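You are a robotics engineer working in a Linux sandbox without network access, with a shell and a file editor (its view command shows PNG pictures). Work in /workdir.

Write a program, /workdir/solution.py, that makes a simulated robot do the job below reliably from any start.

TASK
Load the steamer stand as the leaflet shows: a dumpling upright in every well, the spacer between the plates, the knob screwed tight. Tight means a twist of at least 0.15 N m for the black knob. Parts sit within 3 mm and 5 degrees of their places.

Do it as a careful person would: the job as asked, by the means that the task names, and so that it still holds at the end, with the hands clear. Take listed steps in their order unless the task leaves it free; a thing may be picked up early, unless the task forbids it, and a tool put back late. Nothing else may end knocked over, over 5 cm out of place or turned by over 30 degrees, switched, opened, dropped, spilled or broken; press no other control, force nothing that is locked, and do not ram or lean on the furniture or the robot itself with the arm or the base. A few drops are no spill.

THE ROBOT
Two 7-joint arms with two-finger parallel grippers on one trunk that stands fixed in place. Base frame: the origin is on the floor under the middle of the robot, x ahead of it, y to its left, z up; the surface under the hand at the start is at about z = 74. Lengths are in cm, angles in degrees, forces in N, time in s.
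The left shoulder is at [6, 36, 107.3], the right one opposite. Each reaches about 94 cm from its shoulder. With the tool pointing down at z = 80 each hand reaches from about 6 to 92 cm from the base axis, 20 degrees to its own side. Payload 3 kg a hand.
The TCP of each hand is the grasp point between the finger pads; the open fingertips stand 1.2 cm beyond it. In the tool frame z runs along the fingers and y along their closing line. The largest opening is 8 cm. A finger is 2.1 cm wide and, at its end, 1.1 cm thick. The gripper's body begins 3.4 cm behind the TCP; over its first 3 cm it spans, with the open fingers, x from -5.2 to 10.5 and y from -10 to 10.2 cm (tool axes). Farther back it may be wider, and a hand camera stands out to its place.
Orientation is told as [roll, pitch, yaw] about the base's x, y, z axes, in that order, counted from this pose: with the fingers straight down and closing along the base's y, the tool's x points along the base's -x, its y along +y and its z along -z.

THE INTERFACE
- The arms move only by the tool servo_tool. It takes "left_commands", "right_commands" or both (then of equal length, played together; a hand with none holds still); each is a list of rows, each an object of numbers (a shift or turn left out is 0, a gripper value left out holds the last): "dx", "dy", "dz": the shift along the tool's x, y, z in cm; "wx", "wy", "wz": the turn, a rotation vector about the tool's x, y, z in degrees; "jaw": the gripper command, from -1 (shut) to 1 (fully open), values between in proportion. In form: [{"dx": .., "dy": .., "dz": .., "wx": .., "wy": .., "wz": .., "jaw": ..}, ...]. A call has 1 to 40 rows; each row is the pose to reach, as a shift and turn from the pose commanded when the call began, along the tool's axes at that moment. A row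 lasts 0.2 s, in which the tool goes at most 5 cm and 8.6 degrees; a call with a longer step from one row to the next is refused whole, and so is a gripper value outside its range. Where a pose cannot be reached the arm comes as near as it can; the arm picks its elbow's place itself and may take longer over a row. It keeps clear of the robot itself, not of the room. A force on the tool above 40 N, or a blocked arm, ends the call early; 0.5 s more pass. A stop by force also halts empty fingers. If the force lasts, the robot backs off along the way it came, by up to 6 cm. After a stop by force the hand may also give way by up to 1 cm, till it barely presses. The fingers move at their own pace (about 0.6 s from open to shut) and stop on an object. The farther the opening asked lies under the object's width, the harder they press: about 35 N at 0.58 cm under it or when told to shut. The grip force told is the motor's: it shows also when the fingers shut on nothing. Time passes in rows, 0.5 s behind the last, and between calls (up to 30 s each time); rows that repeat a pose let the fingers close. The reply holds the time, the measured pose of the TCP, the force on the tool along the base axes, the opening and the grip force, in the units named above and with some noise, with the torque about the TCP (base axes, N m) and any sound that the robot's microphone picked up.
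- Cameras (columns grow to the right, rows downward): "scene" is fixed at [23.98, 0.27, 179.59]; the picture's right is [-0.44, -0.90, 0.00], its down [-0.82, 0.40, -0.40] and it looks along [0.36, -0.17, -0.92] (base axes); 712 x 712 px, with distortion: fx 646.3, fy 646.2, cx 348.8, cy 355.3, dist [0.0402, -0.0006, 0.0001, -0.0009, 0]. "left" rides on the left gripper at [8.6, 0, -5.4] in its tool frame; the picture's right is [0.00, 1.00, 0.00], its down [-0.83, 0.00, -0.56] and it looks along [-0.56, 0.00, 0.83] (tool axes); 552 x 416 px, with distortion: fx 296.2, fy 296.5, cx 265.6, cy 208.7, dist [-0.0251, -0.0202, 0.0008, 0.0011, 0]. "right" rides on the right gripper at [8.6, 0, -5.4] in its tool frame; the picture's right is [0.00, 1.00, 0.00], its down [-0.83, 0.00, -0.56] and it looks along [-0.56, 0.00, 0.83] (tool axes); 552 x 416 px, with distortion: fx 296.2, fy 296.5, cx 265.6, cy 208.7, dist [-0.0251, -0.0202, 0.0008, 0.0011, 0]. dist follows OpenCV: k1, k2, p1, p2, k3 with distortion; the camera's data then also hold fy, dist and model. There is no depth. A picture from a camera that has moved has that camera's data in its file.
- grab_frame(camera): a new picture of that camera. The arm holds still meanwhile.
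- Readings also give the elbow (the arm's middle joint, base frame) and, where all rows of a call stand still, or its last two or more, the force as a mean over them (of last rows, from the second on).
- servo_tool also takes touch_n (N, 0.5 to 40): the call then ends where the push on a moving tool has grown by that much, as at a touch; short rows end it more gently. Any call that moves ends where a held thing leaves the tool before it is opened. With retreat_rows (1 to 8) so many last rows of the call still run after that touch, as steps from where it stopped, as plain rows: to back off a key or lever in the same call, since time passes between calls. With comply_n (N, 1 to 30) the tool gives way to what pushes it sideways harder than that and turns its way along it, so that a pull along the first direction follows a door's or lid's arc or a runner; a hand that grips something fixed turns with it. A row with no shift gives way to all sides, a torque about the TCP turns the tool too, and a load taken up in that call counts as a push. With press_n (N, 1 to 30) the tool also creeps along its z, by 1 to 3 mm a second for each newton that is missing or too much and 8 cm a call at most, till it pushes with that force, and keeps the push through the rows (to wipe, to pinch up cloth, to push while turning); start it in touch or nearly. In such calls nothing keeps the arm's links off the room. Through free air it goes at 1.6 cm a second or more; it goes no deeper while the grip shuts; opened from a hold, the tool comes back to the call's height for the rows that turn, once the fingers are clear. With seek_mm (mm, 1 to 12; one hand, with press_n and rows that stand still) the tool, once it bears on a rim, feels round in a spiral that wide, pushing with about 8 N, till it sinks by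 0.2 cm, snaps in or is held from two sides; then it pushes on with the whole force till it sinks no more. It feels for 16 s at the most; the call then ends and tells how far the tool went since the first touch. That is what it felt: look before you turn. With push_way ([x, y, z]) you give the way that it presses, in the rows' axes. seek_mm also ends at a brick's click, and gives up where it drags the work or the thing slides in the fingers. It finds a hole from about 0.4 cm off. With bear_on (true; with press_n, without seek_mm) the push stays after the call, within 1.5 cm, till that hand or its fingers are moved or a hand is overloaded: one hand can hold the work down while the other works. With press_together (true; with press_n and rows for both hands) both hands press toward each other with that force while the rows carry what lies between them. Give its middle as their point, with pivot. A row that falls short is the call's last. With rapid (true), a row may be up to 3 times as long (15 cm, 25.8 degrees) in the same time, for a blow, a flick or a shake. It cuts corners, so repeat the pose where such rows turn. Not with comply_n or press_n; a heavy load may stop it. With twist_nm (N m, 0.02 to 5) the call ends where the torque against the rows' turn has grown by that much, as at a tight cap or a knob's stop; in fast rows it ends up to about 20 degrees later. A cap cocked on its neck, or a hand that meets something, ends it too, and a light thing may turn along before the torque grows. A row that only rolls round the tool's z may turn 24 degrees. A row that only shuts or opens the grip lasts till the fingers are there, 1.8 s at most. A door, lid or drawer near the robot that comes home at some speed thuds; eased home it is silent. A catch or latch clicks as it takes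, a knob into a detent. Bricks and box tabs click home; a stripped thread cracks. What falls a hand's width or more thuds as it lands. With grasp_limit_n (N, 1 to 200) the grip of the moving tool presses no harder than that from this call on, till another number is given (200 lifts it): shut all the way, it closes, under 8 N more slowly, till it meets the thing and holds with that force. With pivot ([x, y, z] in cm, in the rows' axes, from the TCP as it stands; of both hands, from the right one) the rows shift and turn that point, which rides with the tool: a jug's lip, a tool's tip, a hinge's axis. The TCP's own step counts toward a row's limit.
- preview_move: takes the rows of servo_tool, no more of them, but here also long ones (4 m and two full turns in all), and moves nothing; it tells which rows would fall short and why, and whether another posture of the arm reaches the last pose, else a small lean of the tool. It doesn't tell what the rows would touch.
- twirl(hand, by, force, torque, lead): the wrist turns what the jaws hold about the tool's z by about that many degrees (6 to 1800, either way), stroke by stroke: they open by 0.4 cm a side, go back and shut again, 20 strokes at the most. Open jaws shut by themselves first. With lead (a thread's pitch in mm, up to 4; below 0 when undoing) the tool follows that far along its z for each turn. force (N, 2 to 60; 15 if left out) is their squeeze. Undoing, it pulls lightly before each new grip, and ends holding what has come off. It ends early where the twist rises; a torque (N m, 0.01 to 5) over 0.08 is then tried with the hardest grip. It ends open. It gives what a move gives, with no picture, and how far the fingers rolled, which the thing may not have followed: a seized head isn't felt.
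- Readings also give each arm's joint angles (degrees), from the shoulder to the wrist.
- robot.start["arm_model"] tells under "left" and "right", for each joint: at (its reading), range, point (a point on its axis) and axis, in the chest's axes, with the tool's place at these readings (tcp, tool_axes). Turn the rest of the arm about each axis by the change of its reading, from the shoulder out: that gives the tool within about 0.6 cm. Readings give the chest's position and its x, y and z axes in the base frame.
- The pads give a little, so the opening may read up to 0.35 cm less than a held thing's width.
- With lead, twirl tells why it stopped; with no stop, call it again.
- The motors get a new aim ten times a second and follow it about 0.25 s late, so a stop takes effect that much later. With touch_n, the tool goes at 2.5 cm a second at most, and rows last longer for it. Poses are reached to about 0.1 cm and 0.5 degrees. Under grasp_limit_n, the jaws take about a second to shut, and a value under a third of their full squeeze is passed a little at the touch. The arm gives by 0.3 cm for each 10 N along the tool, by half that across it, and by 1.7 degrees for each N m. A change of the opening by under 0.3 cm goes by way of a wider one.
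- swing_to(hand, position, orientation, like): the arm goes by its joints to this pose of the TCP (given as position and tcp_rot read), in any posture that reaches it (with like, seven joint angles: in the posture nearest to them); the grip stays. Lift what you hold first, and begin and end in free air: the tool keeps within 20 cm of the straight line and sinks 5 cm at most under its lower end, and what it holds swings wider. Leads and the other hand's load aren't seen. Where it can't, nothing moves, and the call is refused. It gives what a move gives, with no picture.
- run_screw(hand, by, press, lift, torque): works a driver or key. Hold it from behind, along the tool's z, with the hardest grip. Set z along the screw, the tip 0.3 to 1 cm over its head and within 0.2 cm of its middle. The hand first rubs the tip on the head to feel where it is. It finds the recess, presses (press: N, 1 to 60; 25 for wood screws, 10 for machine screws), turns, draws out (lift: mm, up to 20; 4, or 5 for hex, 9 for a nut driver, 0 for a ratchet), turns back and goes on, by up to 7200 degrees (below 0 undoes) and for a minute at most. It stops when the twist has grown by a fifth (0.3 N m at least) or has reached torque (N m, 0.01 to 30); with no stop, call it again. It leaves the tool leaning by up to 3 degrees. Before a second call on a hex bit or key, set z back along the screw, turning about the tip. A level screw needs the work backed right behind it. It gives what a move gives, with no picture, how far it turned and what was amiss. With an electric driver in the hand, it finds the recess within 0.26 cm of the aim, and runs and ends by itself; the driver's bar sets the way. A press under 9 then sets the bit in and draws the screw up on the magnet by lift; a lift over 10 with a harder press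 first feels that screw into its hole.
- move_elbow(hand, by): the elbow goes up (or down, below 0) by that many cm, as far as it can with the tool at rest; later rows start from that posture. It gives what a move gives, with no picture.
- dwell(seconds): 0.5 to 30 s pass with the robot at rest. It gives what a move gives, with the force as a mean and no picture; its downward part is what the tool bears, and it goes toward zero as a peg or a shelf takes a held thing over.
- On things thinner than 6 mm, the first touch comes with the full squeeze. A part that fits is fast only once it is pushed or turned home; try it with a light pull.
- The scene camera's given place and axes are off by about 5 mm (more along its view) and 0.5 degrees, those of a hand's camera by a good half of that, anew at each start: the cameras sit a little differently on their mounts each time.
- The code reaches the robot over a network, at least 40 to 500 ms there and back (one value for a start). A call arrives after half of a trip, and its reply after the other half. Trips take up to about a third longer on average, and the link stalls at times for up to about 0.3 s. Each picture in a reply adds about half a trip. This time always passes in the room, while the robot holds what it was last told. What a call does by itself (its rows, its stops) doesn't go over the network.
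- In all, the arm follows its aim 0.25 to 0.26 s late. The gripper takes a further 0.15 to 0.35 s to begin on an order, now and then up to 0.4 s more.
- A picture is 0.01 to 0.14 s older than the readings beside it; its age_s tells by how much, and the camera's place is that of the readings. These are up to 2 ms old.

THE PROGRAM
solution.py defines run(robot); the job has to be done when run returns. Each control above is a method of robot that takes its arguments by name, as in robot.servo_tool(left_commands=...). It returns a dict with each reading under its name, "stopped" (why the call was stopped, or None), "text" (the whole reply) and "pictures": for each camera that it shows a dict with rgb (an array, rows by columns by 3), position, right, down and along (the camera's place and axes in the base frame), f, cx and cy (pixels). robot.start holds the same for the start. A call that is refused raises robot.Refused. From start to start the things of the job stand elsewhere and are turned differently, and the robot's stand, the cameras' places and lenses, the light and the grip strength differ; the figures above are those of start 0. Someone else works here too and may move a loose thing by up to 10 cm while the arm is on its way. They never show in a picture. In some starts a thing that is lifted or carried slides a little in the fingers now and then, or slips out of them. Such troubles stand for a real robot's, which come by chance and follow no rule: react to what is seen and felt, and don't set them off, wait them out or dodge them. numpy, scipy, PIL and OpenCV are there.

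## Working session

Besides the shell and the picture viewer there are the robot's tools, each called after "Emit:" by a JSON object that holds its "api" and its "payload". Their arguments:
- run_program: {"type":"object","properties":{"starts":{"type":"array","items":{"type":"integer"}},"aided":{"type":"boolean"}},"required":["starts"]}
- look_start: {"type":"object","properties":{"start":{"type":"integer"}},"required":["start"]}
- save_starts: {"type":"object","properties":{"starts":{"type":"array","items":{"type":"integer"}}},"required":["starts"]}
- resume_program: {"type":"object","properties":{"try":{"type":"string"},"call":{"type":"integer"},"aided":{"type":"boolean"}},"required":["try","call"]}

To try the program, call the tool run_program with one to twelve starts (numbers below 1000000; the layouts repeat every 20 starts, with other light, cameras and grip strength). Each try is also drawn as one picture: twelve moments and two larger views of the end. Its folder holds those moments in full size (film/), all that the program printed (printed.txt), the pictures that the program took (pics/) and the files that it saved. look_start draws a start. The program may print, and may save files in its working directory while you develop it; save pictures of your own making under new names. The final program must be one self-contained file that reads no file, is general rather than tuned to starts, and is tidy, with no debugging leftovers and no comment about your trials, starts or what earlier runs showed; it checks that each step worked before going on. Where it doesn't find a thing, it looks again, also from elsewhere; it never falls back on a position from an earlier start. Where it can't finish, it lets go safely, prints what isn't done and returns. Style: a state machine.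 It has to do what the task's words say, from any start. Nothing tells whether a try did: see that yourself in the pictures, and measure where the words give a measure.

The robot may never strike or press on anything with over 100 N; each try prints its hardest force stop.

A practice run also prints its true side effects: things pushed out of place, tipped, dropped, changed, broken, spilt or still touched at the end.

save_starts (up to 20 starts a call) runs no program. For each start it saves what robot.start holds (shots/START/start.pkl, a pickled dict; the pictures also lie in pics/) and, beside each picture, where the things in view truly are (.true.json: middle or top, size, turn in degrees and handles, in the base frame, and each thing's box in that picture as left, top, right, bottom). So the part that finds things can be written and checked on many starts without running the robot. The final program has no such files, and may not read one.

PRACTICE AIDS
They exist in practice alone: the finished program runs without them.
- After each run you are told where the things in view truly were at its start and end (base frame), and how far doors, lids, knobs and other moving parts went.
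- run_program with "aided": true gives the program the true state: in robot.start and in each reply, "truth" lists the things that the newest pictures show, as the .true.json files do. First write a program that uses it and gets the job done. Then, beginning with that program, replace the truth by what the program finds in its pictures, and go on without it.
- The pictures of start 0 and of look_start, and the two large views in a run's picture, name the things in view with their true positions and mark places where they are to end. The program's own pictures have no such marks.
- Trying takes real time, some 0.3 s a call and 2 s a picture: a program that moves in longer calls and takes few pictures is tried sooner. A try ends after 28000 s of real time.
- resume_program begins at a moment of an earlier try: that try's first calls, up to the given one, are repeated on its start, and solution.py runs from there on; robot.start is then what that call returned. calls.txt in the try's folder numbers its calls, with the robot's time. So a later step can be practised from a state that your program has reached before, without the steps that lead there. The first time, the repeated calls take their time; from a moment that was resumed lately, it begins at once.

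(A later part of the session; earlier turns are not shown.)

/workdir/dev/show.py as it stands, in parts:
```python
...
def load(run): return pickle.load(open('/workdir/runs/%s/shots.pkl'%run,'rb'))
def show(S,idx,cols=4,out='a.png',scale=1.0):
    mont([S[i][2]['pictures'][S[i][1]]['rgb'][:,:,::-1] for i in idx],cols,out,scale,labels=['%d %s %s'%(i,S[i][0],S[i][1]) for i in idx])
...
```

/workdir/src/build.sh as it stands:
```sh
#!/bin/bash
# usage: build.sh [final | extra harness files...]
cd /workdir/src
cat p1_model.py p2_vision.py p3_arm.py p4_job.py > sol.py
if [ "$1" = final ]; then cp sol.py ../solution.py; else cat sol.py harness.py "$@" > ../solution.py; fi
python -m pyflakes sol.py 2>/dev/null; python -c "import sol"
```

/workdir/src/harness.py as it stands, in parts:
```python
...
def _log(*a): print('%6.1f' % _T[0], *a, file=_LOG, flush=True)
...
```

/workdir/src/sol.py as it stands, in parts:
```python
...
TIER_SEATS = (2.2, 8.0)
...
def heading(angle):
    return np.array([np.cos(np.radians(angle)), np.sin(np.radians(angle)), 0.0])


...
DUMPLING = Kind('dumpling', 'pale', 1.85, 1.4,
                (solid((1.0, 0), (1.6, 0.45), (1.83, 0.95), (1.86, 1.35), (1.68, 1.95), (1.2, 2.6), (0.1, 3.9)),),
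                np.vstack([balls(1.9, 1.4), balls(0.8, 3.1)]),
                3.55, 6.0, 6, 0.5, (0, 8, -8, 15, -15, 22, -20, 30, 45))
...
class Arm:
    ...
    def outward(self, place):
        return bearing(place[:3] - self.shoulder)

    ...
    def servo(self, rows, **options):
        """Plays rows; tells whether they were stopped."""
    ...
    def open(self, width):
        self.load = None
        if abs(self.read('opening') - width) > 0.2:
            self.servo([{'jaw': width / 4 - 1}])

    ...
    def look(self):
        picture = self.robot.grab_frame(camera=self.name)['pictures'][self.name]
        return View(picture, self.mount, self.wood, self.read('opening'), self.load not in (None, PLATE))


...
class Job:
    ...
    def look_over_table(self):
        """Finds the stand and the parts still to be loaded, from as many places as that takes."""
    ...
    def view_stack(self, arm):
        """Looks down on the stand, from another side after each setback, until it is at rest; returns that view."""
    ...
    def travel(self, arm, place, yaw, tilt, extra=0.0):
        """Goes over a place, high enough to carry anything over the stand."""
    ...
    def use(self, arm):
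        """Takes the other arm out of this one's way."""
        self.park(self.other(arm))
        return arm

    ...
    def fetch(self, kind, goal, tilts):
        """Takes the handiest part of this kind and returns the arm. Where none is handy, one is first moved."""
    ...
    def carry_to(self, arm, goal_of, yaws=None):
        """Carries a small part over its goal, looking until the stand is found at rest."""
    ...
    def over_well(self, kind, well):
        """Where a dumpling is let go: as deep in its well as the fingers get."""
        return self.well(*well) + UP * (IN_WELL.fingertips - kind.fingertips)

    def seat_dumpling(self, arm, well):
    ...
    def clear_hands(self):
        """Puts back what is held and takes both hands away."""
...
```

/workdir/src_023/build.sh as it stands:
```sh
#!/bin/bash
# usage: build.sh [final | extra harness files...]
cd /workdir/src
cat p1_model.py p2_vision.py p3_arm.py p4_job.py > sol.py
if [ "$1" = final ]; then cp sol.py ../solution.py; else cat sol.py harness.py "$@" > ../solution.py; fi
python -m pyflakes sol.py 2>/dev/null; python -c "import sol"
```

Emit:
{"api": "run_program", "payload": {"starts": [15,16,17,18,19,11], "aided": true}}

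```text
start 15: the program ran to its end; ended at 692 s after 352 calls; force stops 0; side effects: none; picture: runs/027_start15/film.png
truly, at the start (base frame, cm): steamer stand middle [56.0, 7.0, 81.4], turned -90.0 degrees; steamer plate middle [69.5, 24.0, 76.8], turned -90.0 degrees; rice dumpling middle [50.0, -9.0, 76.9], turned -90.0 degrees; rice dumpling middle [48.6, -18.8, 76.9], turned 132.0 degrees; rice dumpling middle [49.7, -26.3, 76.9], turned 81.0 degrees; steamer plate middle [53.0, 34.0, 76.8], turned -90.0 degrees; rice dumpling middle [58.6, -7.6, 76.9], turned -112.0 degrees; rice dumpling middle [60.0, -18.5, 76.9], turned -53.0 degrees; rice dumpling middle [60.0, -28.0, 76.9], turned -16.0 degrees; brass spacer middle [72.0, -9.0, 76.1], turned -90.0 degrees; black knob middle [71.6, 40.9, 76.4], turned 152.0 degrees; brown board middle [61.0, 7.0, 74.5], turned -90.0 degrees; steamer stand leaflet middle [94.6, -14.0, 87.3], turned -83.0 degrees
truly, at the end (base frame, cm): steamer stand middle [56.4, 6.7, 81.4], turned -96.0 degrees; steamer plate middle [56.4, 6.7, 84.8], turned -55.0 degrees; rice dumpling middle [52.6, 4.0, 79.5], turned 76.0 degrees; rice dumpling middle [52.4, 8.6, 85.3], turned 88.0 degrees; rice dumpling middle [56.9, 2.2, 85.3], turned 102.0 degrees; steamer plate middle [56.4, 6.7, 79.0], turned 5.0 degrees; rice dumpling middle [56.0, 11.3, 79.5], turned -73.0 degrees; rice dumpling middle [60.3, 9.4, 85.3], turned -21.0 degrees; black knob middle [56.4, 6.7, 88.0], turned 144.0 degrees; orange t-shirt middle [53.8, 66.2, 77.8]; blue plastic basin middle [64.5, 65.7, 76.5], turned -90.0 degrees; checked towel middle [74.3, 66.5, 76.9]
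dumplings: the dumpling slipped out of the fingers
The steamer stand is loaded and its knob is tight.

start 16: the program ran to its end; ended at 713 s after 344 calls; force stops 0; side effects: none; picture: runs/027_start16/film.png
truly, at the start (base frame, cm): steamer stand middle [61.0, 7.0, 81.4], turned -90.0 degrees; steamer plate middle [74.5, 24.0, 76.8], turned -90.0 degrees; rice dumpling middle [55.0, -9.0, 76.9], turned -90.0 degrees; rice dumpling middle [55.0, -18.5, 76.9], turned -53.0 degrees; rice dumpling middle [54.8, -25.8, 76.9], turned 146.0 degrees; steamer plate middle [58.0, 34.0, 76.8], turned -90.0 degrees; rice dumpling middle [65.0, -9.0, 76.9], turned -90.0 degrees; rice dumpling middle [65.0, -18.5, 76.9], turned -53.0 degrees; rice dumpling middle [65.0, -28.0, 76.9], turned -16.0 degrees; brass spacer middle [76.1, -8.5, 76.1], turned 13.0 degrees; black knob middle [77.7, 35.9, 76.4], turned -65.0 degrees; brown board middle [66.0, 7.0, 74.5], turned -90.0 degrees
truly, at the end (base frame, cm): steamer stand middle [61.3, 7.3, 81.4], turned -95.0 degrees; steamer plate middle [61.4, 7.3, 84.8], turned -58.0 degrees; rice dumpling middle [57.5, 4.7, 79.5], turned 44.0 degrees; rice dumpling middle [57.2, 9.6, 85.3], turned -77.0 degrees; rice dumpling middle [61.4, 2.7, 85.3], turned 75.0 degrees; steamer plate middle [61.4, 7.3, 79.0], turned 3.0 degrees; rice dumpling middle [65.5, 5.1, 79.5], turned -110.0 degrees; rice dumpling middle [65.4, 9.8, 85.3], turned -21.0 degrees; black knob middle [61.3, 7.3, 88.0], turned 18.0 degrees; orange t-shirt middle [58.8, 66.2, 77.8]; blue plastic basin middle [69.5, 65.7, 76.5], turned -90.0 degrees; checked towel middle [79.3, 66.5, 76.9]
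The steamer stand is loaded and its knob is tight.

start 17: the program ran to its end; ended at 715 s after 375 calls; force stops 0; side effects: none; picture: runs/027_start17/film.png
truly, at the start (base frame, cm): steamer stand middle [65.9, -3.3, 81.4], turned -90.0 degrees; steamer plate middle [79.4, 13.6, 76.8], turned -90.0 degrees; rice dumpling middle [58.9, -17.8, 76.9], turned 29.0 degrees; rice dumpling middle [58.8, -28.6, 76.9], turned -67.0 degrees; rice dumpling middle [59.8, -38.3, 76.9], turned -16.0 degrees; steamer plate middle [62.9, 23.7, 76.8], turned -90.0 degrees; rice dumpling middle [70.2, -18.3, 76.9], turned 6.0 degrees; rice dumpling middle [69.8, -28.8, 76.9], turned -53.0 degrees; rice dumpling middle [68.7, -40.0, 76.9], turned -105.0 degrees; brass spacer middle [81.9, -19.4, 76.1], turned -90.0 degrees; black knob middle [82.3, 28.8, 76.4], turned -105.0 degrees; brown board middle [70.9, -3.3, 74.5], turned -90.0 degrees
truly, at the end (base frame, cm): steamer plate middle [65.3, -3.7, 84.8], turned -78.0 degrees; rice dumpling middle [60.8, -4.6, 79.5], turned 153.0 degrees; rice dumpling middle [62.2, -0.1, 85.3], turned -119.0 degrees; rice dumpling middle [64.0, -7.9, 85.3], turned 5.0 degrees; steamer plate middle [65.3, -3.6, 79.0], turned -17.0 degrees; rice dumpling middle [69.7, -2.6, 85.3], turned -117.0 degrees; black knob middle [65.3, -3.6, 88.0], turned -34.0 degrees; orange t-shirt middle [63.8, 56.2, 77.8]; blue plastic basin middle [74.5, 55.7, 76.5], turned -90.0 degrees; checked towel middle [84.3, 56.5, 76.9]
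The steamer stand is loaded and its knob is tight.

start 18: the program ran to its end; ended at 943 s after 431 calls; force stops 0; side effects: none; picture: runs/027_start18/film.png
truly, at the start (base frame, cm): steamer stand middle [61.0, -3.0, 81.4], turned -90.0 degrees; steamer plate middle [74.5, 14.0, 76.8], turned -90.0 degrees; rice dumpling middle [55.6, -19.9, 76.9], turned 44.0 degrees; rice dumpling middle [55.0, -28.5, 76.9], turned -53.0 degrees; rice dumpling middle [55.0, -38.0, 76.9], turned -16.0 degrees; steamer plate middle [58.0, 24.0, 76.8], turned -90.0 degrees; rice dumpling middle [65.0, -19.0, 76.9], turned -90.0 degrees; rice dumpling middle [65.0, -28.5, 76.9], turned -53.0 degrees; rice dumpling middle [65.1, -35.8, 76.9], turned -56.0 degrees; brass spacer middle [75.2, -18.7, 76.1], turned 10.0 degrees; black knob middle [75.8, 28.9, 76.4], turned -2.0 degrees; brown board middle [66.0, -3.0, 74.5], turned -90.0 degrees
truly, at the end (base frame, cm): steamer stand middle [61.1, -3.2, 81.4], turned -90.0 degrees; steamer plate middle [61.1, -3.1, 84.8], turned -64.0 degrees; rice dumpling middle [56.9, -5.1, 79.5], turned -163.0 degrees; rice dumpling middle [65.0, -5.6, 79.5], turned -75.0 degrees; rice dumpling middle [55.0, -38.0, 76.9], turned -16.0 degrees; steamer plate middle [61.1, -3.2, 79.0], turned -3.0 degrees; rice dumpling middle [61.3, 1.3, 79.5], turned -32.0 degrees; rice dumpling middle [66.3, -21.7, 77.2], turned 98.0 degrees; rice dumpling middle [65.1, -35.8, 76.9], turned -56.0 degrees; black knob middle [75.8, 28.9, 76.4], turned -2.0 degrees; orange t-shirt middle [58.9, 56.2, 77.8]; blue plastic basin middle [69.5, 55.7, 76.5], turned -90.0 degrees; checked towel middle [79.3, 56.5, 76.9]
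dumplings: the dumpling is not between the fingers
dumplings: the dumpling slipped out of the fingers
dumplings: the stand is not where it was
recover: the dumpling slipped out of the fingers
dumplings: the stand is not where it was
dumplings: the stand is not where it was
dumplings: the dumpling slipped out of the fingers
dumplings: the dumpling lies on its side
dumplings: the dumpling lies on its side
dumplings: the dumpling has moved
dumplings: the dumpling lies on its side
dumplings: the dumpling has moved
dumplings: the dumpling is not where it was
Not done. Still to be loaded: knob (1), dumpling (3). The knob is not tight.

start 19: the program ran to its end; ended at 814 s after 390 calls; force stops 0; side effects: none; picture: runs/027_start19/film.png
truly, at the start (base frame, cm): steamer stand middle [61.0, 7.0, 81.4], turned -90.0 degrees; steamer plate middle [74.5, 24.0, 76.8], turned -90.0 degrees; rice dumpling middle [55.0, -9.0, 76.9], turned -90.0 degrees; rice dumpling middle [55.0, -18.5, 76.9], turned -53.0 degrees; rice dumpling middle [55.0, -28.0, 76.9], turned -16.0 degrees; steamer plate middle [58.0, 34.0, 76.8], turned -90.0 degrees; rice dumpling middle [65.0, -9.0, 76.9], turned -90.0 degrees; rice dumpling middle [65.0, -18.5, 76.9], turned -53.0 degrees; rice dumpling middle [64.2, -26.1, 76.9], turned -139.0 degrees; brass spacer middle [75.0, -7.7, 76.1], turned -75.0 degrees; black knob middle [77.0, 42.0, 76.4], turned -90.0 degrees; brown board middle [66.0, 7.0, 74.5], turned -90.0 degrees
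truly, at the end (base frame, cm): steamer stand middle [61.0, 7.0, 81.4], turned -90.0 degrees; steamer plate middle [61.0, 7.1, 84.8], turned -51.0 degrees; rice dumpling middle [57.5, 4.1, 79.5], turned 56.0 degrees; rice dumpling middle [56.7, 8.9, 85.3], turned -72.0 degrees; rice dumpling middle [55.0, -28.0, 76.9], turned -16.0 degrees; steamer plate middle [61.0, 7.0, 79.0], turned 9.0 degrees; rice dumpling middle [60.2, 11.6, 79.5], turned 26.0 degrees; rice dumpling middle [65.3, 5.5, 79.5], turned -124.0 degrees; rice dumpling middle [61.8, 2.5, 85.3], turned -124.0 degrees; black knob middle [77.0, 42.0, 76.4], turned -90.0 degrees; orange t-shirt middle [58.8, 66.2, 77.8]; blue plastic basin middle [69.5, 65.7, 76.5], turned -90.0 degrees; checked towel middle [79.3, 66.5, 76.9]
dumplings: the dumpling is not where it was
dumplings: the dumpling is not where it was
dumplings: the dumpling is not where it was
dumplings: the dumpling is not where it was
dumplings: the dumpling is not where it was
dumplings: the dumpling is not where it was
dumplings: the dumpling is not where it was
dumplings: the dumpling is not where it was
dumplings: the dumpling is not where it was
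dumplings: the dumpling is not where it was
dumplings: the dumpling is not where it was
dumplings: the dumpling is not where it was
dumplings: the dumpling is not where it was
Not done. Still to be loaded: knob (1), dumpling (1). The knob is not tight.

start 11: the program ran to its end; ended at 629 s after 345 calls; force stops 0; side effects: none; picture: runs/027_start11/film.png
truly, at the start (base frame, cm): steamer stand middle [56.0, 2.0, 81.4], turned -90.0 degrees; steamer plate middle [69.5, 19.0, 76.8], turned -90.0 degrees; rice dumpling middle [49.2, -15.2, 76.9], turned -36.0 degrees; rice dumpling middle [50.0, -23.5, 76.9], turned -53.0 degrees; rice dumpling middle [50.0, -33.0, 76.9], turned -16.0 degrees; steamer plate middle [53.0, 29.0, 76.8], turned -90.0 degrees; rice dumpling middle [61.8, -14.3, 76.9], turned -148.0 degrees; rice dumpling middle [60.0, -23.5, 76.9], turned -53.0 degrees; rice dumpling middle [61.1, -34.1, 76.9], turned 79.0 degrees; brass spacer middle [72.0, -14.0, 76.1], turned -90.0 degrees; black knob middle [71.8, 38.7, 76.4], turned -136.0 degrees; brown board middle [61.0, 2.0, 74.5], turned -90.0 degrees
truly, at the end (base frame, cm): steamer stand middle [56.4, 2.0, 81.4], turned -92.0 degrees; steamer plate middle [56.5, 2.0, 84.8], turned -55.0 degrees; rice dumpling middle [52.6, -0.8, 79.5], turned 134.0 degrees; rice dumpling middle [52.4, 3.9, 85.3], turned -79.0 degrees; rice dumpling middle [56.8, -2.6, 85.3], turned 2.0 degrees; steamer plate middle [56.5, 2.0, 79.0], turned 6.0 degrees; rice dumpling middle [56.0, 6.7, 79.5], turned -80.0 degrees; rice dumpling middle [60.7, 0.0, 79.5], turned -54.0 degrees; rice dumpling middle [60.4, 4.7, 85.3], turned 82.0 degrees; brass spacer middle [56.5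, 2.0, 81.9], turned -83.0 degrees; black knob middle [56.4, 2.0, 88.0], turned -179.0 degrees; orange t-shirt middle [53.8, 61.2, 77.8]; blue plastic basin middle [64.5, 60.7, 76.5], turned -90.0 degrees; checked towel middle [74.3, 61.5, 76.9]
The steamer stand is loaded and its knob is tight.
```

```bash
cd /workdir; grep -n "tighten\|check_knob" runs/027_start15/log.txt | head -3; for s in 15 16 17 11; do echo == $s; dev/lg 027_start$s 0 2000 230 | grep -E "(screw|tighten)/roll|check_knob.*MEAS|MEAS sits" | sed -e 's/\[[0-9.,-]*\] \[[0-9.,-]*\] F/F/' | tail -7; done
```

```text
433: 658.8 l tighten/grip_knob/slide [56.22, 6.65, 90.58] [-0.2, 0.0, -19.0] F [0.5, 0.2, 0.1] Tz 0.03 op 4.97 ff 0.1 J [ 11  19  19 120  -9  41  17] E135  REL -100 stand -96 z 86.6 
434: 660.9 l tighten/grip_knob/roll [56.19, 6.78, 90.53] [-0.2, 0.2, 69.8] F [-0.2, -1.3, -0.6] Tz 0.0 op 4.97 ff 0.1 J [ 24  18   5 120  -2  40 101] E135  REL -100 stand -96 z 86.6 
435: 660.9 PIC 87 left tighten/grip_knob/look
== 15
 613.5 l screw/roll F [0.3,-1.7,6.6] Tz 0.0 op 3.1 ff 37.4 REL 147 stand -94 z 86.8 
 628.5 l screw/roll F [-1.4,-0.4,5.7] Tz -0.01 op 3.0 ff 38.3 REL -113 stand -94 z 86.7 
 643.9 l screw/roll F [-0.5,1.0,3.0] Tz -0.02 op 3.04 ff 38.1 REL -13 stand -94 z 86.6 
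 656.5 l screw/roll F [-0.5,-0.7,-0.1] Tz 0.1 op 3.07 ff 37.9 REL -100 stand -96 z 86.6 ['STOP7: torque
 671.0 l tighten/roll F [0.5,0.1,-0.6] Tz -0.07 op 3.06 ff 38.3 REL -116 stand -96 z 86.6 ['STOP14: torque
 672.5 l tighten/roll F [-4.9,3.6,13.7] Tz 0.14 op 3.06 ff 38.0 REL -120 stand -96 z 86.6 
 677.2 MEAS sits_on_rod knob [56.36 6.7 86.77 0. 0. 0. ] score 0.94 from guess 0.02 ERR [-0.04 -0. 0.17] yaw 0.0 tilt 0
== 16
 627.3 l screw/roll F [-2.4,1.4,4.0] Tz -0.05 op 3.08 ff 33.9 REL 20 stand -93 z 86.8 
 643.3 l screw/roll F [-2.1,-0.3,4.5] Tz -0.01 op 3.06 ff 34.0 REL 120 stand -93 z 86.7 
 659.1 l screw/roll F [-0.1,2.4,5.4] Tz 0.0 op 3.0 ff 34.0 REL -139 stand -94 z 86.6 
 673.5 l screw/roll F [-0.6,1.5,0.6] Tz 0.13 op 3.06 ff 33.9 REL 130 stand -93 z 86.6 ['STOP7: torque
 688.8 l tighten/roll F [-0.2,1.1,0.7] Tz -0.02 op 3.05 ff 33.1 REL 115 stand -94 z 86.6 ['STOP14: torque
 690.4 l tighten/roll F [-4.5,3.3,15.6] Tz 0.15 op 3.05 ff 33.7 REL 113 stand -95 z 86.6 
 698.0 MEAS sits_on_rod knob [61.31 7.28 86.72 0. 0. 0. ] score 1.00 from guess 0.03 ERR [ 0.01 -0.02 0.12] yaw 0.0 tilt 0
== 17
 611.7 l screw/roll F [2.8,-1.3,2.4] Tz 0.02 op 3.03 ff 20.3 REL -12 stand -101 z 86.8 
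 626.7 l screw/roll F [-0.9,-0.4,5.7] Tz -0.02 op 3.12 ff 20.1 REL 91 stand -104 z 86.7 
 641.9 l screw/roll F [1.1,-0.7,3.4] Tz -0.03 op 3.05 ff 19.5 REL -167 stand -105 z 86.6 
 654.4 l screw/roll F [-0.1,0.2,-0.1] Tz 0.08 op 3.05 ff 19.6 REL 90 stand -105 z 86.6 ['STOP7: torque
 670.1 l tighten/roll F [0.0,0.0,-0.5] Tz -0.1 op 3.0 ff 19.8 REL 75 stand -105 z 86.6 ['STOP17: torque
 671.5 l tighten/roll F [-3.3,2.3,10.6] Tz 0.16 op 3.0 ff 19.8 REL 71 stand -105 z 86.6 
 675.9 MEAS sits_on_rod knob [65.34 -3.63 86.75 0. 0. 0. ] score 0.91 from guess 0.04 ERR [ 0.04 -0.03 0.15] yaw 0.0 tilt 0
== 11
 552.8 l screw/roll F [-0.8,0.7,3.9] Tz -0.01 op 3.04 ff 22.1 REL -180 stand -91 z 86.8 
 568.2 l screw/roll F [-1.2,1.1,4.2] Tz 0.0 op 3.06 ff 22.1 REL -81 stand -91 z 86.7 
 582.5 l screw/roll F [-4.3,2.2,5.3] Tz 0.0 op 3.08 ff 21.6 REL 20 stand -91 z 86.6 
 595.3 l screw/roll F [-1.0,-0.3,0.3] Tz 0.11 op 3.04 ff 22.0 REL -68 stand -91 z 86.6 ['STOP7: torque
 609.8 l tighten/roll F [-0.6,-0.4,1.2] Tz -0.05 op 3.01 ff 21.8 REL -85 stand -91 z 86.6 ['STOP14: torque
 611.2 l tighten/roll F [-3.6,2.3,10.8] Tz 0.2 op 3.01 ff 22.1 REL -87 stand -92 z 86.6 
 615.5 MEAS sits_on_rod knob [56.45 2. 86.65 0. 0. 0. ] score 0.89 from guess 0.03 ERR [ 0.05 -0. 0.05] yaw 0.0 tilt 0
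```

```bash
cd /workdir; for s in 18 19; do echo == $s; dev/lg 027_start$s 0 2000 190 | grep -E "SETBACK|TOPPLED|MEAS (sight|grasp)" | awk '$1>200' | tail -70; done | cut -c1-170 | grep -v "sight_stack" | tail -90
```

```text
== 18
 295.6 MEAS grasp dumpling [ 54.91 -28.46 75.05 0. 0. 0. ] score 0.74 from guess 0.03 ERR [-0.09 0.04 0.05] yaw 0.0 tilt 0
 295.6 TOPPLED? None 3 truth tilt 0
 335.3 MEAS sight spacer [ 75.17 -18.67 75.05 0. 0. 0. ] score 0.96 from guess 0.12 ERR [-0.03 0.03 0.05] yaw 0.0 tilt 0
 338.4 MEAS grasp spacer [ 75.15 -18.67 75.05 0. 0. 0. ] score 0.99 from guess 0.01 ERR [-0.05 0.03 0.05] yaw 0.0 tilt 0
 343.2 MEAS grasp spacer [ 75.1 -18.73 75.05 0. 0. 0. ] score 0.99 from guess 0.08 ERR [-0.1 -0.03 0.05] yaw 0.0 tilt 0
 383.3 MEAS sight plate [74.5 14.03 75.05 -0.01 0. 0. ] score 1.00 from guess 0.15 ERR [0. 0.03 0.05] yaw -0.0 tilt 0
 388.8 MEAS grasp plate [74.5 14.04 75.05 0.03 0. 0. ] score 1.00 from guess 0.01 ERR [0. 0.04 0.05] yaw 0.0 tilt 0
 394.6 MEAS grasp plate [74.49 14.11 75.05 0.01 0. 0. ] score 0.78 from guess 0.07 ERR [-0.01 0.11 0.05] yaw 0.0 tilt 0
 440.9 MEAS sight dumpling [ 71.56 -33.88 75.05 0. 0. 0. ] score 0.97 from guess 0.07 ERR [-0.04 0.12 0.05] yaw 0.0 tilt 0
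 445.5 MEAS grasp dumpling [ 71.57 -33.88 75.05 0. 0. 0. ] score 0.62 from guess 0.01 ERR [-0.03 0.12 0.05] yaw 0.0 tilt 0
 450.3 MEAS grasp dumpling [ 71.45 -33.88 75.05 0. 0. 0. ] score 0.80 from guess 0.13 ERR [-0.15 0.12 0.05] yaw 0.0 tilt 0
 450.3 TOPPLED? None 3 truth tilt 0
 457.6 SETBACK the dumpling slipped out of the fingers d/carry_to/travel/rise/go
 481.8 MEAS sight dumpling [ 71.72 -33.78 75.05 0. 0. 0. ] score 0.90 from guess 0.10 ERR [-0.08 0.02 0.05] yaw 0.0 tilt 0
 485.0 MEAS grasp dumpling [ 71.72 -33.75 75.05 0. 0. 0. ] score 0.75 from guess 0.03 ERR [-0.08 0.05 0.05] yaw 0.0 tilt 0
 489.8 MEAS grasp dumpling [ 71.61 -33.73 75.05 0. 0. 0. ] score 0.74 from guess 0.11 ERR [-0.19 0.07 0.05] yaw 0.0 tilt 0
 489.8 TOPPLED? None 3 truth tilt 0
 509.9 SETBACK the dumpling slipped out of the fingers recover/clear_hands/set_down/go
 535.4 MEAS sight dumpling [ 71.6 -34.07 75.05 0. 0. 0. ] score 0.90 from guess 0.07 ERR [-0.1 0.13 0.05] yaw 0.0 tilt 0
 539.3 MEAS grasp dumpling [ 71.54 -34.06 75.05 0. 0. 0. ] score 0.62 from guess 0.07 ERR [-0.16 0.14 0.05] yaw 0.0 tilt 0
 544.1 MEAS grasp dumpling [ 71.51 -34.05 75.05 0. 0. 0. ] score 0.74 from guess 0.03 ERR [-0.19 0.15 0.05] yaw 0.0 tilt 0
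 544.1 TOPPLED? None 3 truth tilt 0
 599.5 MEAS sight dumpling [ 71.69 -33.94 75.05 0. 0. 0. ] score 0.93 from guess 0.17 ERR [-0.01 0.06 0.05] yaw 0.0 tilt 0
 603.2 MEAS grasp dumpling [ 71.57 -33.91 75.05 0. 0. 0. ] score 0.71 from guess 0.12 ERR [-0.13 0.09 0.05] yaw 0.0 tilt 0
 606.8 MEAS grasp dumpling [ 71.49 -33.92 75.05 0. 0. 0. ] score 0.77 from guess 0.08 ERR [-0.21 0.08 0.05] yaw 0.0 tilt 0
 606.8 TOPPLED? None 3 truth tilt 0
 660.1 MEAS sight dumpling [ 71.62 -33.91 75.05 0. 0. 0. ] score 0.90 from guess 0.10 ERR [-0.08 0.09 0.05] yaw 0.0 tilt 0
 663.3 MEAS grasp dumpling [ 71.53 -33.89 75.05 0. 0. 0. ] score 0.68 from guess 0.09 ERR [-0.17 0.11 0.05] yaw 0.0 tilt 0
 667.9 MEAS grasp dumpling [ 71.48 -33.89 75.05 0. 0. 0. ] score 0.80 from guess 0.04 ERR [-0.22 0.11 0.05] yaw 0.0 tilt 0
 667.9 TOPPLED? None 3 truth tilt 0
 678.5 SETBACK the dumpling slipped out of the fingers d/carry_to/travel/go
 703.5 MEAS sight dumpling [ 65.51 -20.79 75.05 0. 0. 0. ] score 0.67 from guess 0.07 ERR [0.01 0.61 1.75] yaw 0.0 tilt 124
 706.7 MEAS grasp dumpling [ 65.55 -20.81 75.05 0. 0. 0. ] score 0.54 from guess 0.05 ERR [0.05 0.59 1.75] yaw 0.0 tilt 124
 712.7 MEAS grasp dumpling [ 65.61 -20.73 75.05 0. 0. 0. ] score 0.50 from guess 0.09 ERR [0.11 0.67 1.75] yaw 0.0 tilt 124
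 712.7 TOPPLED? [ 65.41 -20.91 75.05 284.28 0. 0. ] 3 truth tilt 124
 712.7 SETBACK the dumpling lies on its side d/grasp
 743.4 MEAS grasp dumpling [ 65.45 -20.99 75.05 284.28 0. 0. ] score 0.63 from guess 0.09 ERR [-0.05 0.41 1.75] yaw 0.0 tilt 124
 748.1 MEAS grasp dumpling [ 65.47 -21.16 75.05 284.28 0. 0. ] score 0.88 from guess 0.17 ERR [-0.03 0.24 1.75] yaw 0.0 tilt 124
 796.1 MEAS sight dumpling [ 66.72 -22.14 75.05 0. 0. 0. ] score 0.50 from guess 0.08 ERR [ 0.42 -0.44 0.95] yaw 0.0 tilt 49
 799.5 MEAS grasp dumpling [ 66.77 -22.09 75.05 0. 0. 0. ] score 0.46 from guess 0.06 ERR [ 0.47 -0.39 0.95] yaw 0.0 tilt 49
 804.2 MEAS grasp dumpling [ 66.83 -22.05 75.05 0. 0. 0. ] score 0.57 from guess 0.08 ERR [ 0.53 -0.35 0.95] yaw 0.0 tilt 49
 804.2 TOPPLED? [ 66.64 -22.06 75.05 1.7 0. 0. ] 3 truth tilt 49
 804.2 SETBACK the dumpling lies on its side d/grasp
 836.5 MEAS grasp dumpling [ 66.07 -21.96 75.05 1.7 0. 0. ] score 0.60 from guess 0.58 ERR [-0.23 -0.26 0.95] yaw 0.0 tilt 49
 836.5 SETBACK the dumpling has moved d/stand_up/grasp
 866.3 MEAS sight dumpling [ 66.73 -22.15 75.05 0. 0. 0. ] score 0.50 from guess 0.08 ERR [ 0.43 -0.45 0.95] yaw 0.0 tilt 49
 869.5 MEAS grasp dumpling [ 66.78 -22.1 75.05 0. 0. 0. ] score 0.50 from guess 0.07 ERR [ 0.48 -0.4 0.95] yaw 0.0 tilt 49
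 875.4 MEAS grasp dumpling [ 66.83 -22.07 75.05 0. 0. 0. ] score 0.55 from guess 0.06 ERR [ 0.53 -0.37 0.95] yaw 0.0 tilt 49
 875.4 TOPPLED? [ 66.63 -22.07 75.05 1.48 0. 0. ] 3 truth tilt 49
 875.4 SETBACK the dumpling lies on its side d/grasp
 908.3 MEAS grasp dumpling [ 66.13 -21.98 75.05 1.48 0. 0. ] score 0.64 from guess 0.51 ERR [-0.17 -0.28 0.95] yaw 0.0 tilt 49
 908.3 SETBACK the dumpling has moved d/stand_up/grasp
 939.1 MEAS sight dumpling [ 66.74 -22.13 75.05 0. 0. 0. ] score 0.43 from guess 0.06 ERR [ 0.44 -0.43 0.95] yaw 0.0 tilt 49
 939.1 SETBACK the dumpling is not where it was d/sight
== 19
 231.9 MEAS sight dumpling [ 64.99 -18.47 75.05 0. 0. 0. ] score 0.86 from guess 0.15 ERR [-0.01 0.03 0.05] yaw 0.0 tilt 0
 235.0 MEAS grasp dumpling [ 64.94 -18.47 75.05 0. 0. 0. ] score 0.77 from guess 0.05 ERR [-0.06 0.03 0.05] yaw 0.0 tilt 0
 238.4 MEAS grasp dumpling [ 64.86 -18.52 75.05 0. 0. 0. ] score 0.72 from guess 0.09 ERR [-0.14 -0.02 0.05] yaw 0.0 tilt 0
 238.4 TOPPLED? None 3 truth tilt 0
 275.0 MEAS sight spacer [75.02 -7.65 75.05 0. 0. 0. ] score 0.96 from guess 0.14 ERR [0.02 0.05 0.05] yaw 0.0 tilt 0
 277.8 MEAS grasp spacer [74.96 -7.67 75.05 0. 0. 0. ] score 0.99 from guess 0.06 ERR [-0.04 0.03 0.05] yaw 0.0 tilt 0
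 281.1 MEAS grasp spacer [74.9 -7.74 75.05 0. 0. 0. ] score 0.99 from guess 0.10 ERR [-0.1 -0.04 0.05] yaw 0.0 tilt 0
 319.1 MEAS sight plate [74.47 24.01 75.05 0.02 0. 0. ] score 1.00 from guess 0.03 ERR [-0.03 0.01 0.05] yaw 0.0 tilt 0
 324.4 MEAS grasp plate [74.48 24.02 75.05 0.1 0. 0. ] score 0.95 from guess 0.01 ERR [-0.02 0.02 0.05] yaw 0.1 tilt 0
 328.9 MEAS grasp plate [74.49 24.04 75.05 0.26 0. 0. ] score 0.80 from guess 0.02 ERR [-0.01 0.04 0.05] yaw 0.3 tilt 0
 376.5 MEAS sight dumpling [ 55.03 -18.47 75.05 0. 0. 0. ] score 0.84 from guess 0.18 ERR [0.03 0.03 0.05] yaw 0.0 tilt 0
 379.4 MEAS grasp dumpling [ 55.15 -18.54 75.05 0. 0. 0. ] score 0.69 from guess 0.14 ERR [ 0.15 -0.04 0.05] yaw 0.0 tilt 0
 382.7 MEAS grasp dumpling [ 55.25 -18.59 75.05 0. 0. 0. ] score 0.67 from guess 0.11 ERR [ 0.25 -0.09 0.05] yaw 0.0 tilt 0
 382.7 TOPPLED? None 3 truth tilt 0
 411.5 MEAS sight dumpling [ 64.17 -26.09 75.05 0. 0. 0. ] score 0.87 from guess 0.03 ERR [-0.03 0.01 0.05] yaw 0.0 tilt 0
 414.6 MEAS grasp dumpling [ 64.14 -26.18 75.05 0. 0. 0. ] score 0.63 from guess 0.10 ERR [-0.06 -0.08 0.05] yaw 0.0 tilt 0
 417.9 MEAS grasp dumpling [ 64.09 -26.22 75.05 0. 0. 0. ] score 0.71 from guess 0.06 ERR [-0.11 -0.12 0.05] yaw 0.0 tilt 0
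 417.9 TOPPLED? None 3 truth tilt 0
 447.3 SETBACK the dumpling is not where it was d/sight
 478.4 SETBACK the dumpling is not where it was d/sight
 507.8 SETBACK the dumpling is not where it was d/sight
 538.8 SETBACK the dumpling is not where it was d/sight
 568.1 SETBACK the dumpling is not where it was d/sight
 597.7 SETBACK the dumpling is not where it was d/sight
 627.2 SETBACK the dumpling is not where it was d/sight
 656.7 SETBACK the dumpling is not where it was d/sight
 686.6 SETBACK the dumpling is not where it was d/sight
 716.3 SETBACK the dumpling is not where it was d/sight
 747.9 SETBACK the dumpling is not where it was d/sight
 777.8 SETBACK the dumpling is not where it was d/sight
 806.9 SETBACK the dumpling is not where it was d/sight
```

```bash
cd /workdir; cat dev/show.py dev/mont.py; cat dev/t9.py | head -40; dev/lg 027_start19 420 482 220; dev/lg 027_start18 490 600 200 | grep -E "MEAS|SETBACK|PIC"
```

```text
import sys,pickle
from mont import *
def load(run): return pickle.load(open('/workdir/runs/%s/shots.pkl'%run,'rb'))
def show(S,idx,cols=4,out='a.png',scale=1.0):
    mont([S[i][2]['pictures'][S[i][1]]['rgb'][:,:,::-1] for i in idx],cols,out,scale,labels=['%d %s %s'%(i,S[i][0],S[i][1]) for i in idx])
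if __name__=='__main__':
    S=load(sys.argv[1])
    if len(sys.argv)==2: print([(i,s[0],s[1][0]) for i,s in enumerate(S)])
    else: show(S,eval(sys.argv[2]),int(sys.argv[3]) if len(sys.argv)>3 else 3)
import sys, cv2, numpy as np
def mont(files, cols, out, scale=1.0, crop=None, labels=None):
    ims=[]
    for i,f in enumerate(files):
        im=cv2.imread(f) if isinstance(f,str) else f
        if crop: im=im[crop[1]:crop[3],crop[0]:crop[2]]
        if scale!=1: im=cv2.resize(im,None,fx=scale,fy=scale,interpolation=cv2.INTER_AREA if scale<1 else cv2.INTER_CUBIC)
        im=im.copy()
        if labels: cv2.putText(im,str(labels[i]),(4,16),0,0.5,(0,255,255),1)
        ims.append(im)
    h=max(i.shape[0] for i in ims); w=max(i.shape[1] for i in ims)
    rows=(len(ims)+cols-1)//cols
    M=np.zeros((rows*h,cols*w,3),np.uint8)
    for k,im in enumerate(ims):
        M[k//cols*h:k//cols*h+im.shape[0],k%cols*w:k%cols*w+im.shape[1]]=im
    cv2.imwrite(out,M)
import sys,glob,time,pickle; sys.path.insert(0,'../src')
from sol import *
from show import load
np.set_printoptions(precision=2,suppress=True,linewidth=200)
def view_of(s):
    r=s[2]; c=s[1]
    return View(r['pictures'][c], r['mount'], r['wood'], r['state'][c+'_opening'], r['load'] not in (None,'plate'))
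def lying(lean):
    p=Rotation.from_euler('y',lean,degrees=True).apply(DUMPLING.shape[0]-1.4*UP)
    return (p-UP*p[:,2].min(),)
def resid(views,shape,pose):
    out=[]
    for v in views:
        scale=v.lens['f']/np.linalg.norm(pose[:3]+UP*1.4-v.place)
        pts,pix,nor,size=v.outline(shape,pose,v.mount)
        e,w=v.edges(pix,nor,np.full(len(pix),max(0.5*scale,3)))
        m=abs(((e-pix)*nor).sum(1))/scale
        out.append(np.mean(np.where(w>0.2,np.minimum(m,0.4),0.4)**2)**.5)
    return np.array(out)
if __name__=='__main__':
  L=lying(124)
  for run in sorted(glob.glob('../runs/023_start*')):
    run=run.split('/')[-1]; S=load(run)
    for i,s in enumerate(S):
        if s[0].endswith('dumplings/fetch/take/sight/look') and i+2<len(S) and S[i+2][0].endswith('grasp/look'):
            tcp=np.array(S[i+2][2]['state'][s[1]+'_position'])
            t=min([t for t in S[i+2][2]['truth'] if 'dumpling' in t['name']],key=lambda t:span(t['centre'],tcp))
            V=[view_of(S[i+k]) for k in range(3)]
            g=upright(np.r_[tcp[:2],75.0]); t0=time.time()
            txt=''
            for vs in (V[:2],V):
                p,_,sc=fit(vs,DUMPLING.shape,g,ON_BOARD,(10,6,4,4))
                ru=resid(vs,DUMPLING.shape,p)
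                best=[]
                for a in range(0,360,30):
                    q,_,sc2=fit(vs,L,upright(p,a),(1,1,0,30,0,0),(10,6,4))
                    best.append((np.sqrt(np.mean(resid(vs,L,q)**2)),q[3]))
                best.sort()
                txt+=' | up %s %.3f lie %.3f (%4.0f) %.3f (%4.0f) ratio %.2f'%(ru,np.sqrt(np.mean(ru**2)),*best[0],*[b for b in best if abs(wrap(b[1]-best[0][1]))>25][0],best[0][0]/np.sqrt(np.mean(ru**2)))
            print(run[4:],i,'tilt',t['tilt'],txt,'%.1fs'%(time.time()-t0),flush=True)
 421.9 r d/grasp/grip [64.12,-26.19,76.79] [0.2,0.2,59.8] F [-0.2,0.1,-0.5] Tz -0.02 op 3.67 ff 8.4 
 424.4 r d/carry_to/travel/rise/go [64.0,-26.07,92.55] [-0.3,0.3,59.8] F [-0.1,-0.5,0.5] Tz 0.0 op 3.67 ff 7.6 HELD [-0.2 -0. -0.15] tilt 0 yaw 161 
 427.5 r d/carry_to/travel/go [61.74,2.37,92.57] [0.0,0.0,74.6] F [0.7,0.4,-1.0] Tz -0.04 op 3.67 ff 8.1 HELD [-0.14 -0.02 -0.23] tilt 1 yaw 161 
 427.5 PIC 63 right d/carry_to/look
 427.5 MEAS sight_stack plate [ 61.06 7. 83.06 158.82 -1.65 -0.6 ] score 0.97 from guess 0.03 ERR [ 0.06 -0.1 0.36] yaw -0.2 tilt 2
 431.7 r d/seat_dumpling/go [61.83,2.46,87.99] [0.0,0.0,74.6] F [-0.5,-1.1,-0.6] Tz 0.0 op 3.67 ff 7.7 HELD [-0.15 -0.03 -0.21] tilt 1 yaw 161 
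 433.2 r d/seat_dumpling/settle [61.82,2.48,86.69] [0.0,0.0,74.6] F [0.3,-0.6,-0.4] Tz -0.02 op 3.67 ff 8.1 HELD [-0.14 -0.05 -0.21] tilt 1 yaw 161 
 434.2 r d/seat_dumpling/settle [61.73,2.55,86.61] [0.0,0.0,74.6] F [0.3,-0.1,-0.7] Tz 0.04 op 3.67 ff 8.3 HELD [-0.16 -0.03 -0.19] tilt 1 yaw 161 
 435.3 r d/seat_dumpling/settle [61.72,2.42,86.59] [0.0,0.0,74.6] F [0.0,-0.7,-0.7] Tz 0.02 op 3.67 ff 8.1 HELD [-0.1 -0.06 -0.21] tilt 1 yaw 161 
 437.2 r d/seat_dumpling/slide [61.75,2.37,85.63] [0.0,0.1,74.6] F [-0.3,-0.4,0.1] Tz 0.01 op 3.67 ff 7.9 HELD [-0.14 -0.01 -0.17] tilt 1 yaw 161 
 438.4 r d/seat_dumpling/let_go/open [61.76,2.37,85.68] [0.0,0.0,74.6] F [-0.1,1.1,-0.1] Tz 0.03 op 5.99 ff 0.0 
 440.1 r d/seat_dumpling/let_go/rise/go [61.71,2.39,92.6] [0.0,0.0,74.6] F [0.4,0.6,-0.5] Tz 0.03 op 5.99 ff 0.0 
 441.7 r check_wells/view_stack/travel/go [61.34,7.92,98.47] [0.1,9.9,74.5] F [0.1,0.8,0.3] Tz 0.02 op 5.99 ff 0.1 
 441.7 PIC 64 right check_wells/view_stack/look
 441.7 MEAS sight_stack plate [ 61.06 7.07 83.08 159.11 -0.26 -0.21] score 1.00 from guess 0.07 ERR [ 0.06 -0.03 0.08] yaw 0.1 tilt 0
 441.7 MEAS check_wells dumpling [61.77 2.55 83.35 0. 0. 0. ] score 0.94 from guess 0.02 ERR [-0.03 0.05 0.05] yaw 0.0 tilt 0
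 441.7 MEAS check_wells dumpling [56.71 8.9 83.35 0. 0. 0. ] score 0.69 from guess 0.20 ERR [ 0.01 -0. 0.05] yaw 0.0 tilt 0
 447.3 r d/travel/go [54.7,-28.22,92.72] [-0.2,0.1,169.2] F [0.2,-0.4,0.0] Tz 0.01 op 5.99 ff 0.0 
 447.3 PIC 65 right d/sight/look
 447.3 SETBACK the dumpling is not where it was d/sight
 451.0 r recover/clear_hands/park/go [57.05,-41.07,98.43] [0.1,0.0,74.0] F [-0.6,0.3,-0.3] Tz -0.03 op 5.99 ff 0.2 
 454.3 r recover/clear_hands/park/go [59.11,-50.93,103.05] [-0.4,-0.3,0.3] F [-0.1,0.3,0.2] Tz -0.01 op 5.99 ff 0.0 
 455.7 l recover/look_over_table/open [59.02,50.92,103.17] [0.1,-0.1,0.0] F [-0.1,-0.2,-0.3] Tz 0.03 op 7.99 ff 0.1 
 458.2 l recover/look_over_table/go [57.99,26.06,113.1] [0.0,10.2,-0.2] F [0.9,0.1,-0.1] Tz 0.0 op 7.99 ff 0.0 
 458.2 PIC 66 left recover/look_over_table/look
 459.7 r recover/look_over_table/open [59.09,-50.9,103.08] [-0.4,-0.3,0.3] F [-0.5,-0.2,-0.1] Tz 0.0 op 7.97 ff 0.1 
 462.1 r recover/look_over_table/go [58.08,-25.96,113.13] [0.1,9.9,0.0] F [-0.1,0.4,0.1] Tz -0.02 op 7.97 ff 0.1 
 462.1 PIC 67 right recover/look_over_table/look
 465.5 l recover/look_over_table/park/go [58.97,51.0,103.04] [0.0,-0.2,0.0] F [0.2,0.1,-0.2] Tz 0.02 op 7.99 ff 0.0 
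 468.0 r recover/look_over_table/park/go [59.04,-51.11,103.03] [-0.1,0.4,0.0] F [-0.1,0.5,0.7] Tz -0.02 op 7.97 ff 0.1 
 471.5 r d/open [59.04,-51.09,103.04] [-0.1,0.4,0.0] F [0.4,0.5,0.1] Tz 0.01 op 6.06 ff 0.0 
 475.0 r d/travel/go [56.79,-38.64,97.49] [-0.2,0.4,96.7] F [-0.3,0.2,0.2] Tz -0.04 op 6.06 ff 0.2 
 478.4 r d/travel/go [55.12,-27.96,92.54] [-0.2,-0.1,179.3] F [-0.8,-0.1,0.9] Tz 0.0 op 6.06 ff 0.1 
 478.4 PIC 68 right d/sight/look
 478.4 SETBACK the dumpling is not where it was d/sight
 500.2 PIC 68 right d/carry_to/look
 500.2 MEAS sight_stack plate [59.91 -0.25 82.92 92.44 -1.23 0.73] score 0.25 from guess 0.34 ERR [-1.19 2.85 -0.08] yaw -53.6 tilt 0
 500.2 MEAS sight_stack plate [ 59.37 -1.42 83.06 174.14 -0.58 -0.78] score 0.32 from guess 0.17 ERR [-1.73 1.68 0.06] yaw 28.1 tilt 0
 500.2 SETBACK the stand is not where it was d/carry_to/sight_stack
 509.9 SETBACK the dumpling slipped out of the fingers recover/clear_hands/set_down/go
 518.0 PIC 69 left recover/look_over_table/look
 522.6 PIC 70 right recover/look_over_table/look
 535.4 PIC 71 right d/sight/look
 535.4 MEAS sight dumpling [ 71.6 -34.07 75.05 0. 0. 0. ] score 0.90 from guess 0.07 ERR [-0.1 0.13 0.05] yaw 0.0 tilt 0
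 539.3 PIC 72 right d/grasp/look
 539.3 MEAS grasp dumpling [ 71.54 -34.06 75.05 0. 0. 0. ] score 0.62 from guess 0.07 ERR [-0.16 0.14 0.05] yaw 0.0 tilt 0
 544.1 PIC 73 right d/grasp/look
 544.1 MEAS grasp dumpling [ 71.51 -34.05 75.05 0. 0. 0. ] score 0.74 from guess 0.03 ERR [-0.19 0.15 0.05] yaw 0.0 tilt 0
 556.5 PIC 74 right d/carry_to/look
 556.5 MEAS sight_stack plate [ 59.93 -0.35 83.04 196.31 -0.28 1.3 ] score 0.31 from guess 0.41 ERR [-1.17 2.75 0.04] yaw 50.3 tilt 0
 556.5 MEAS sight_stack plate [ 59.57 -1.54 83.02 100.99 -0.55 -0.66] score 0.29 from guess 0.18 ERR [-1.53 1.56 0.02] yaw -45.0 tilt 0
 556.5 SETBACK the stand is not where it was d/carry_to/sight_stack
 583.2 PIC 75 left recover/look_over_table/look
 587.5 PIC 76 right recover/look_over_table/look
 599.5 PIC 77 right d/sight/look
 599.5 MEAS sight dumpling [ 71.69 -33.94 75.05 0. 0. 0. ] score 0.93 from guess 0.17 ERR [-0.01 0.06 0.05] yaw 0.0 tilt 0
```

```bash
cd /workdir/dev; python - <<'E'
from show import *
A=load('027_start19'); B=load('027_start18')
S=[A[65],A[68],A[67],B[68],B[70],B[74]]
show(S,range(6),3)
E
```

```text
(no output)
```

View /workdir/dev/a.png

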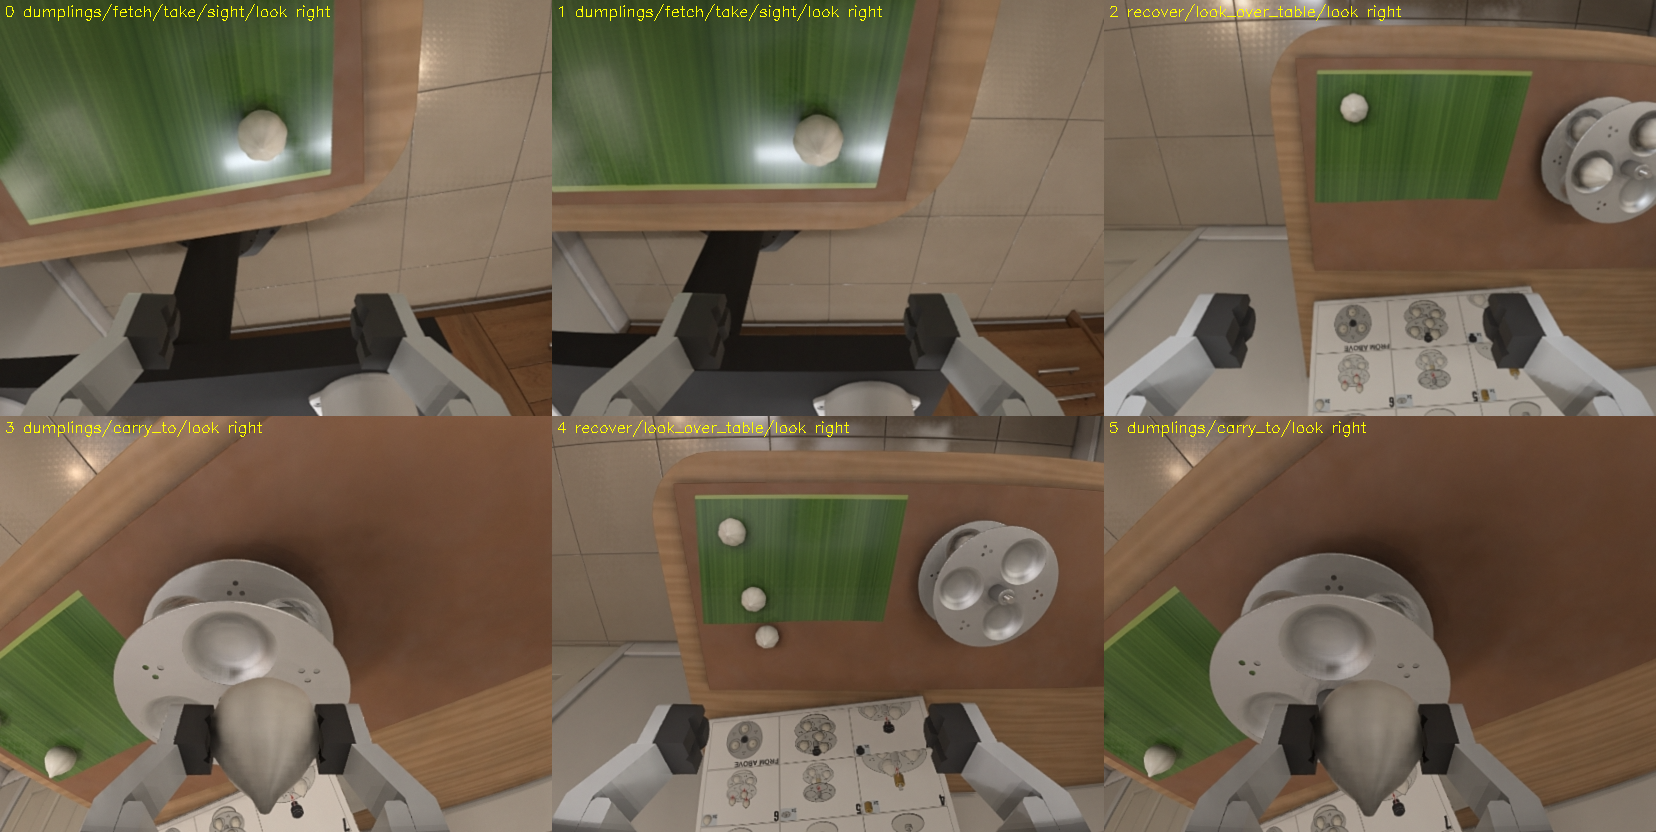

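```bash
cd /workdir/src; cat > x_stack.py <<'E'

# experiment: dumplings that land on the stack
def _rounds(job):
    arm=job.use(job.right); arm.open(8)
    seat=TIER_SEATS[len(job.tiers)-1]
    job.view_stack(arm)
    for turn in (-80,0,80):
        yaw=arm.outward(job.stand)+turn
        job.travel(arm,job.stand-8*heading(yaw),yaw,-15,extra=-1 if seat<5 else 2); _oblique(arm)
        job.travel(arm,job.stand,yaw,0,extra=-1 if seat<5 else 2); _steep(arm)
    _SHOTS[-1][2]['job']=dict(stand=job.stand.copy(),tiers=list(job.tiers),level=job.level)
    _log('STACK',[(t['centre'],t['tilt']) for t in _TRUTH[0] if 'dumpling' in t['name']])
def _oblique(arm): arm.look()
def _steep(arm): arm.look()
def _drops(job,count):
    rng=np.random.default_rng(int(abs(job.stand[0]*100)))
    tier=len(job.tiers)-1
    for n in range(count):
        try:
            well=(tier,n%3)
            arm=job.fetch(DUMPLING,job.over_well(DUMPLING,well),DUMPLING.tilts)
            if n==0:
                job.carry_to(arm,lambda: job.over_well(DUMPLING,well)); job.seat_dumpling(arm,well)
            else:
                spot=job.stand+rng.uniform(2.5,7)*heading(rng.uniform(0,360))
                job.travel(arm,spot,arm.yaw,0)
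                arm.open(6); arm.servo([{}]*10)
        except Setback:
            job.clear_hands(); job.look_over_table(); job.toppled=None
        try: _rounds(job)
        except Setback: pass
def _hook(job):
    normal=job.dumplings
    def dumplings():
        upper=int(job.stand[1]*0+_UPPER)
        if len(job.tiers)==1 and upper: return normal()
        _drops(job,3 if upper else 5)
    job.dumplings=dumplings
E
cp x_stack.py x_stack_lo.py; echo "_UPPER=0" >> x_stack_lo.py; cp x_stack.py x_stack_up.py; echo "_UPPER=1" >> x_stack_up.py; ./build.sh x_stack_lo.py
```

```text
(no output)
```

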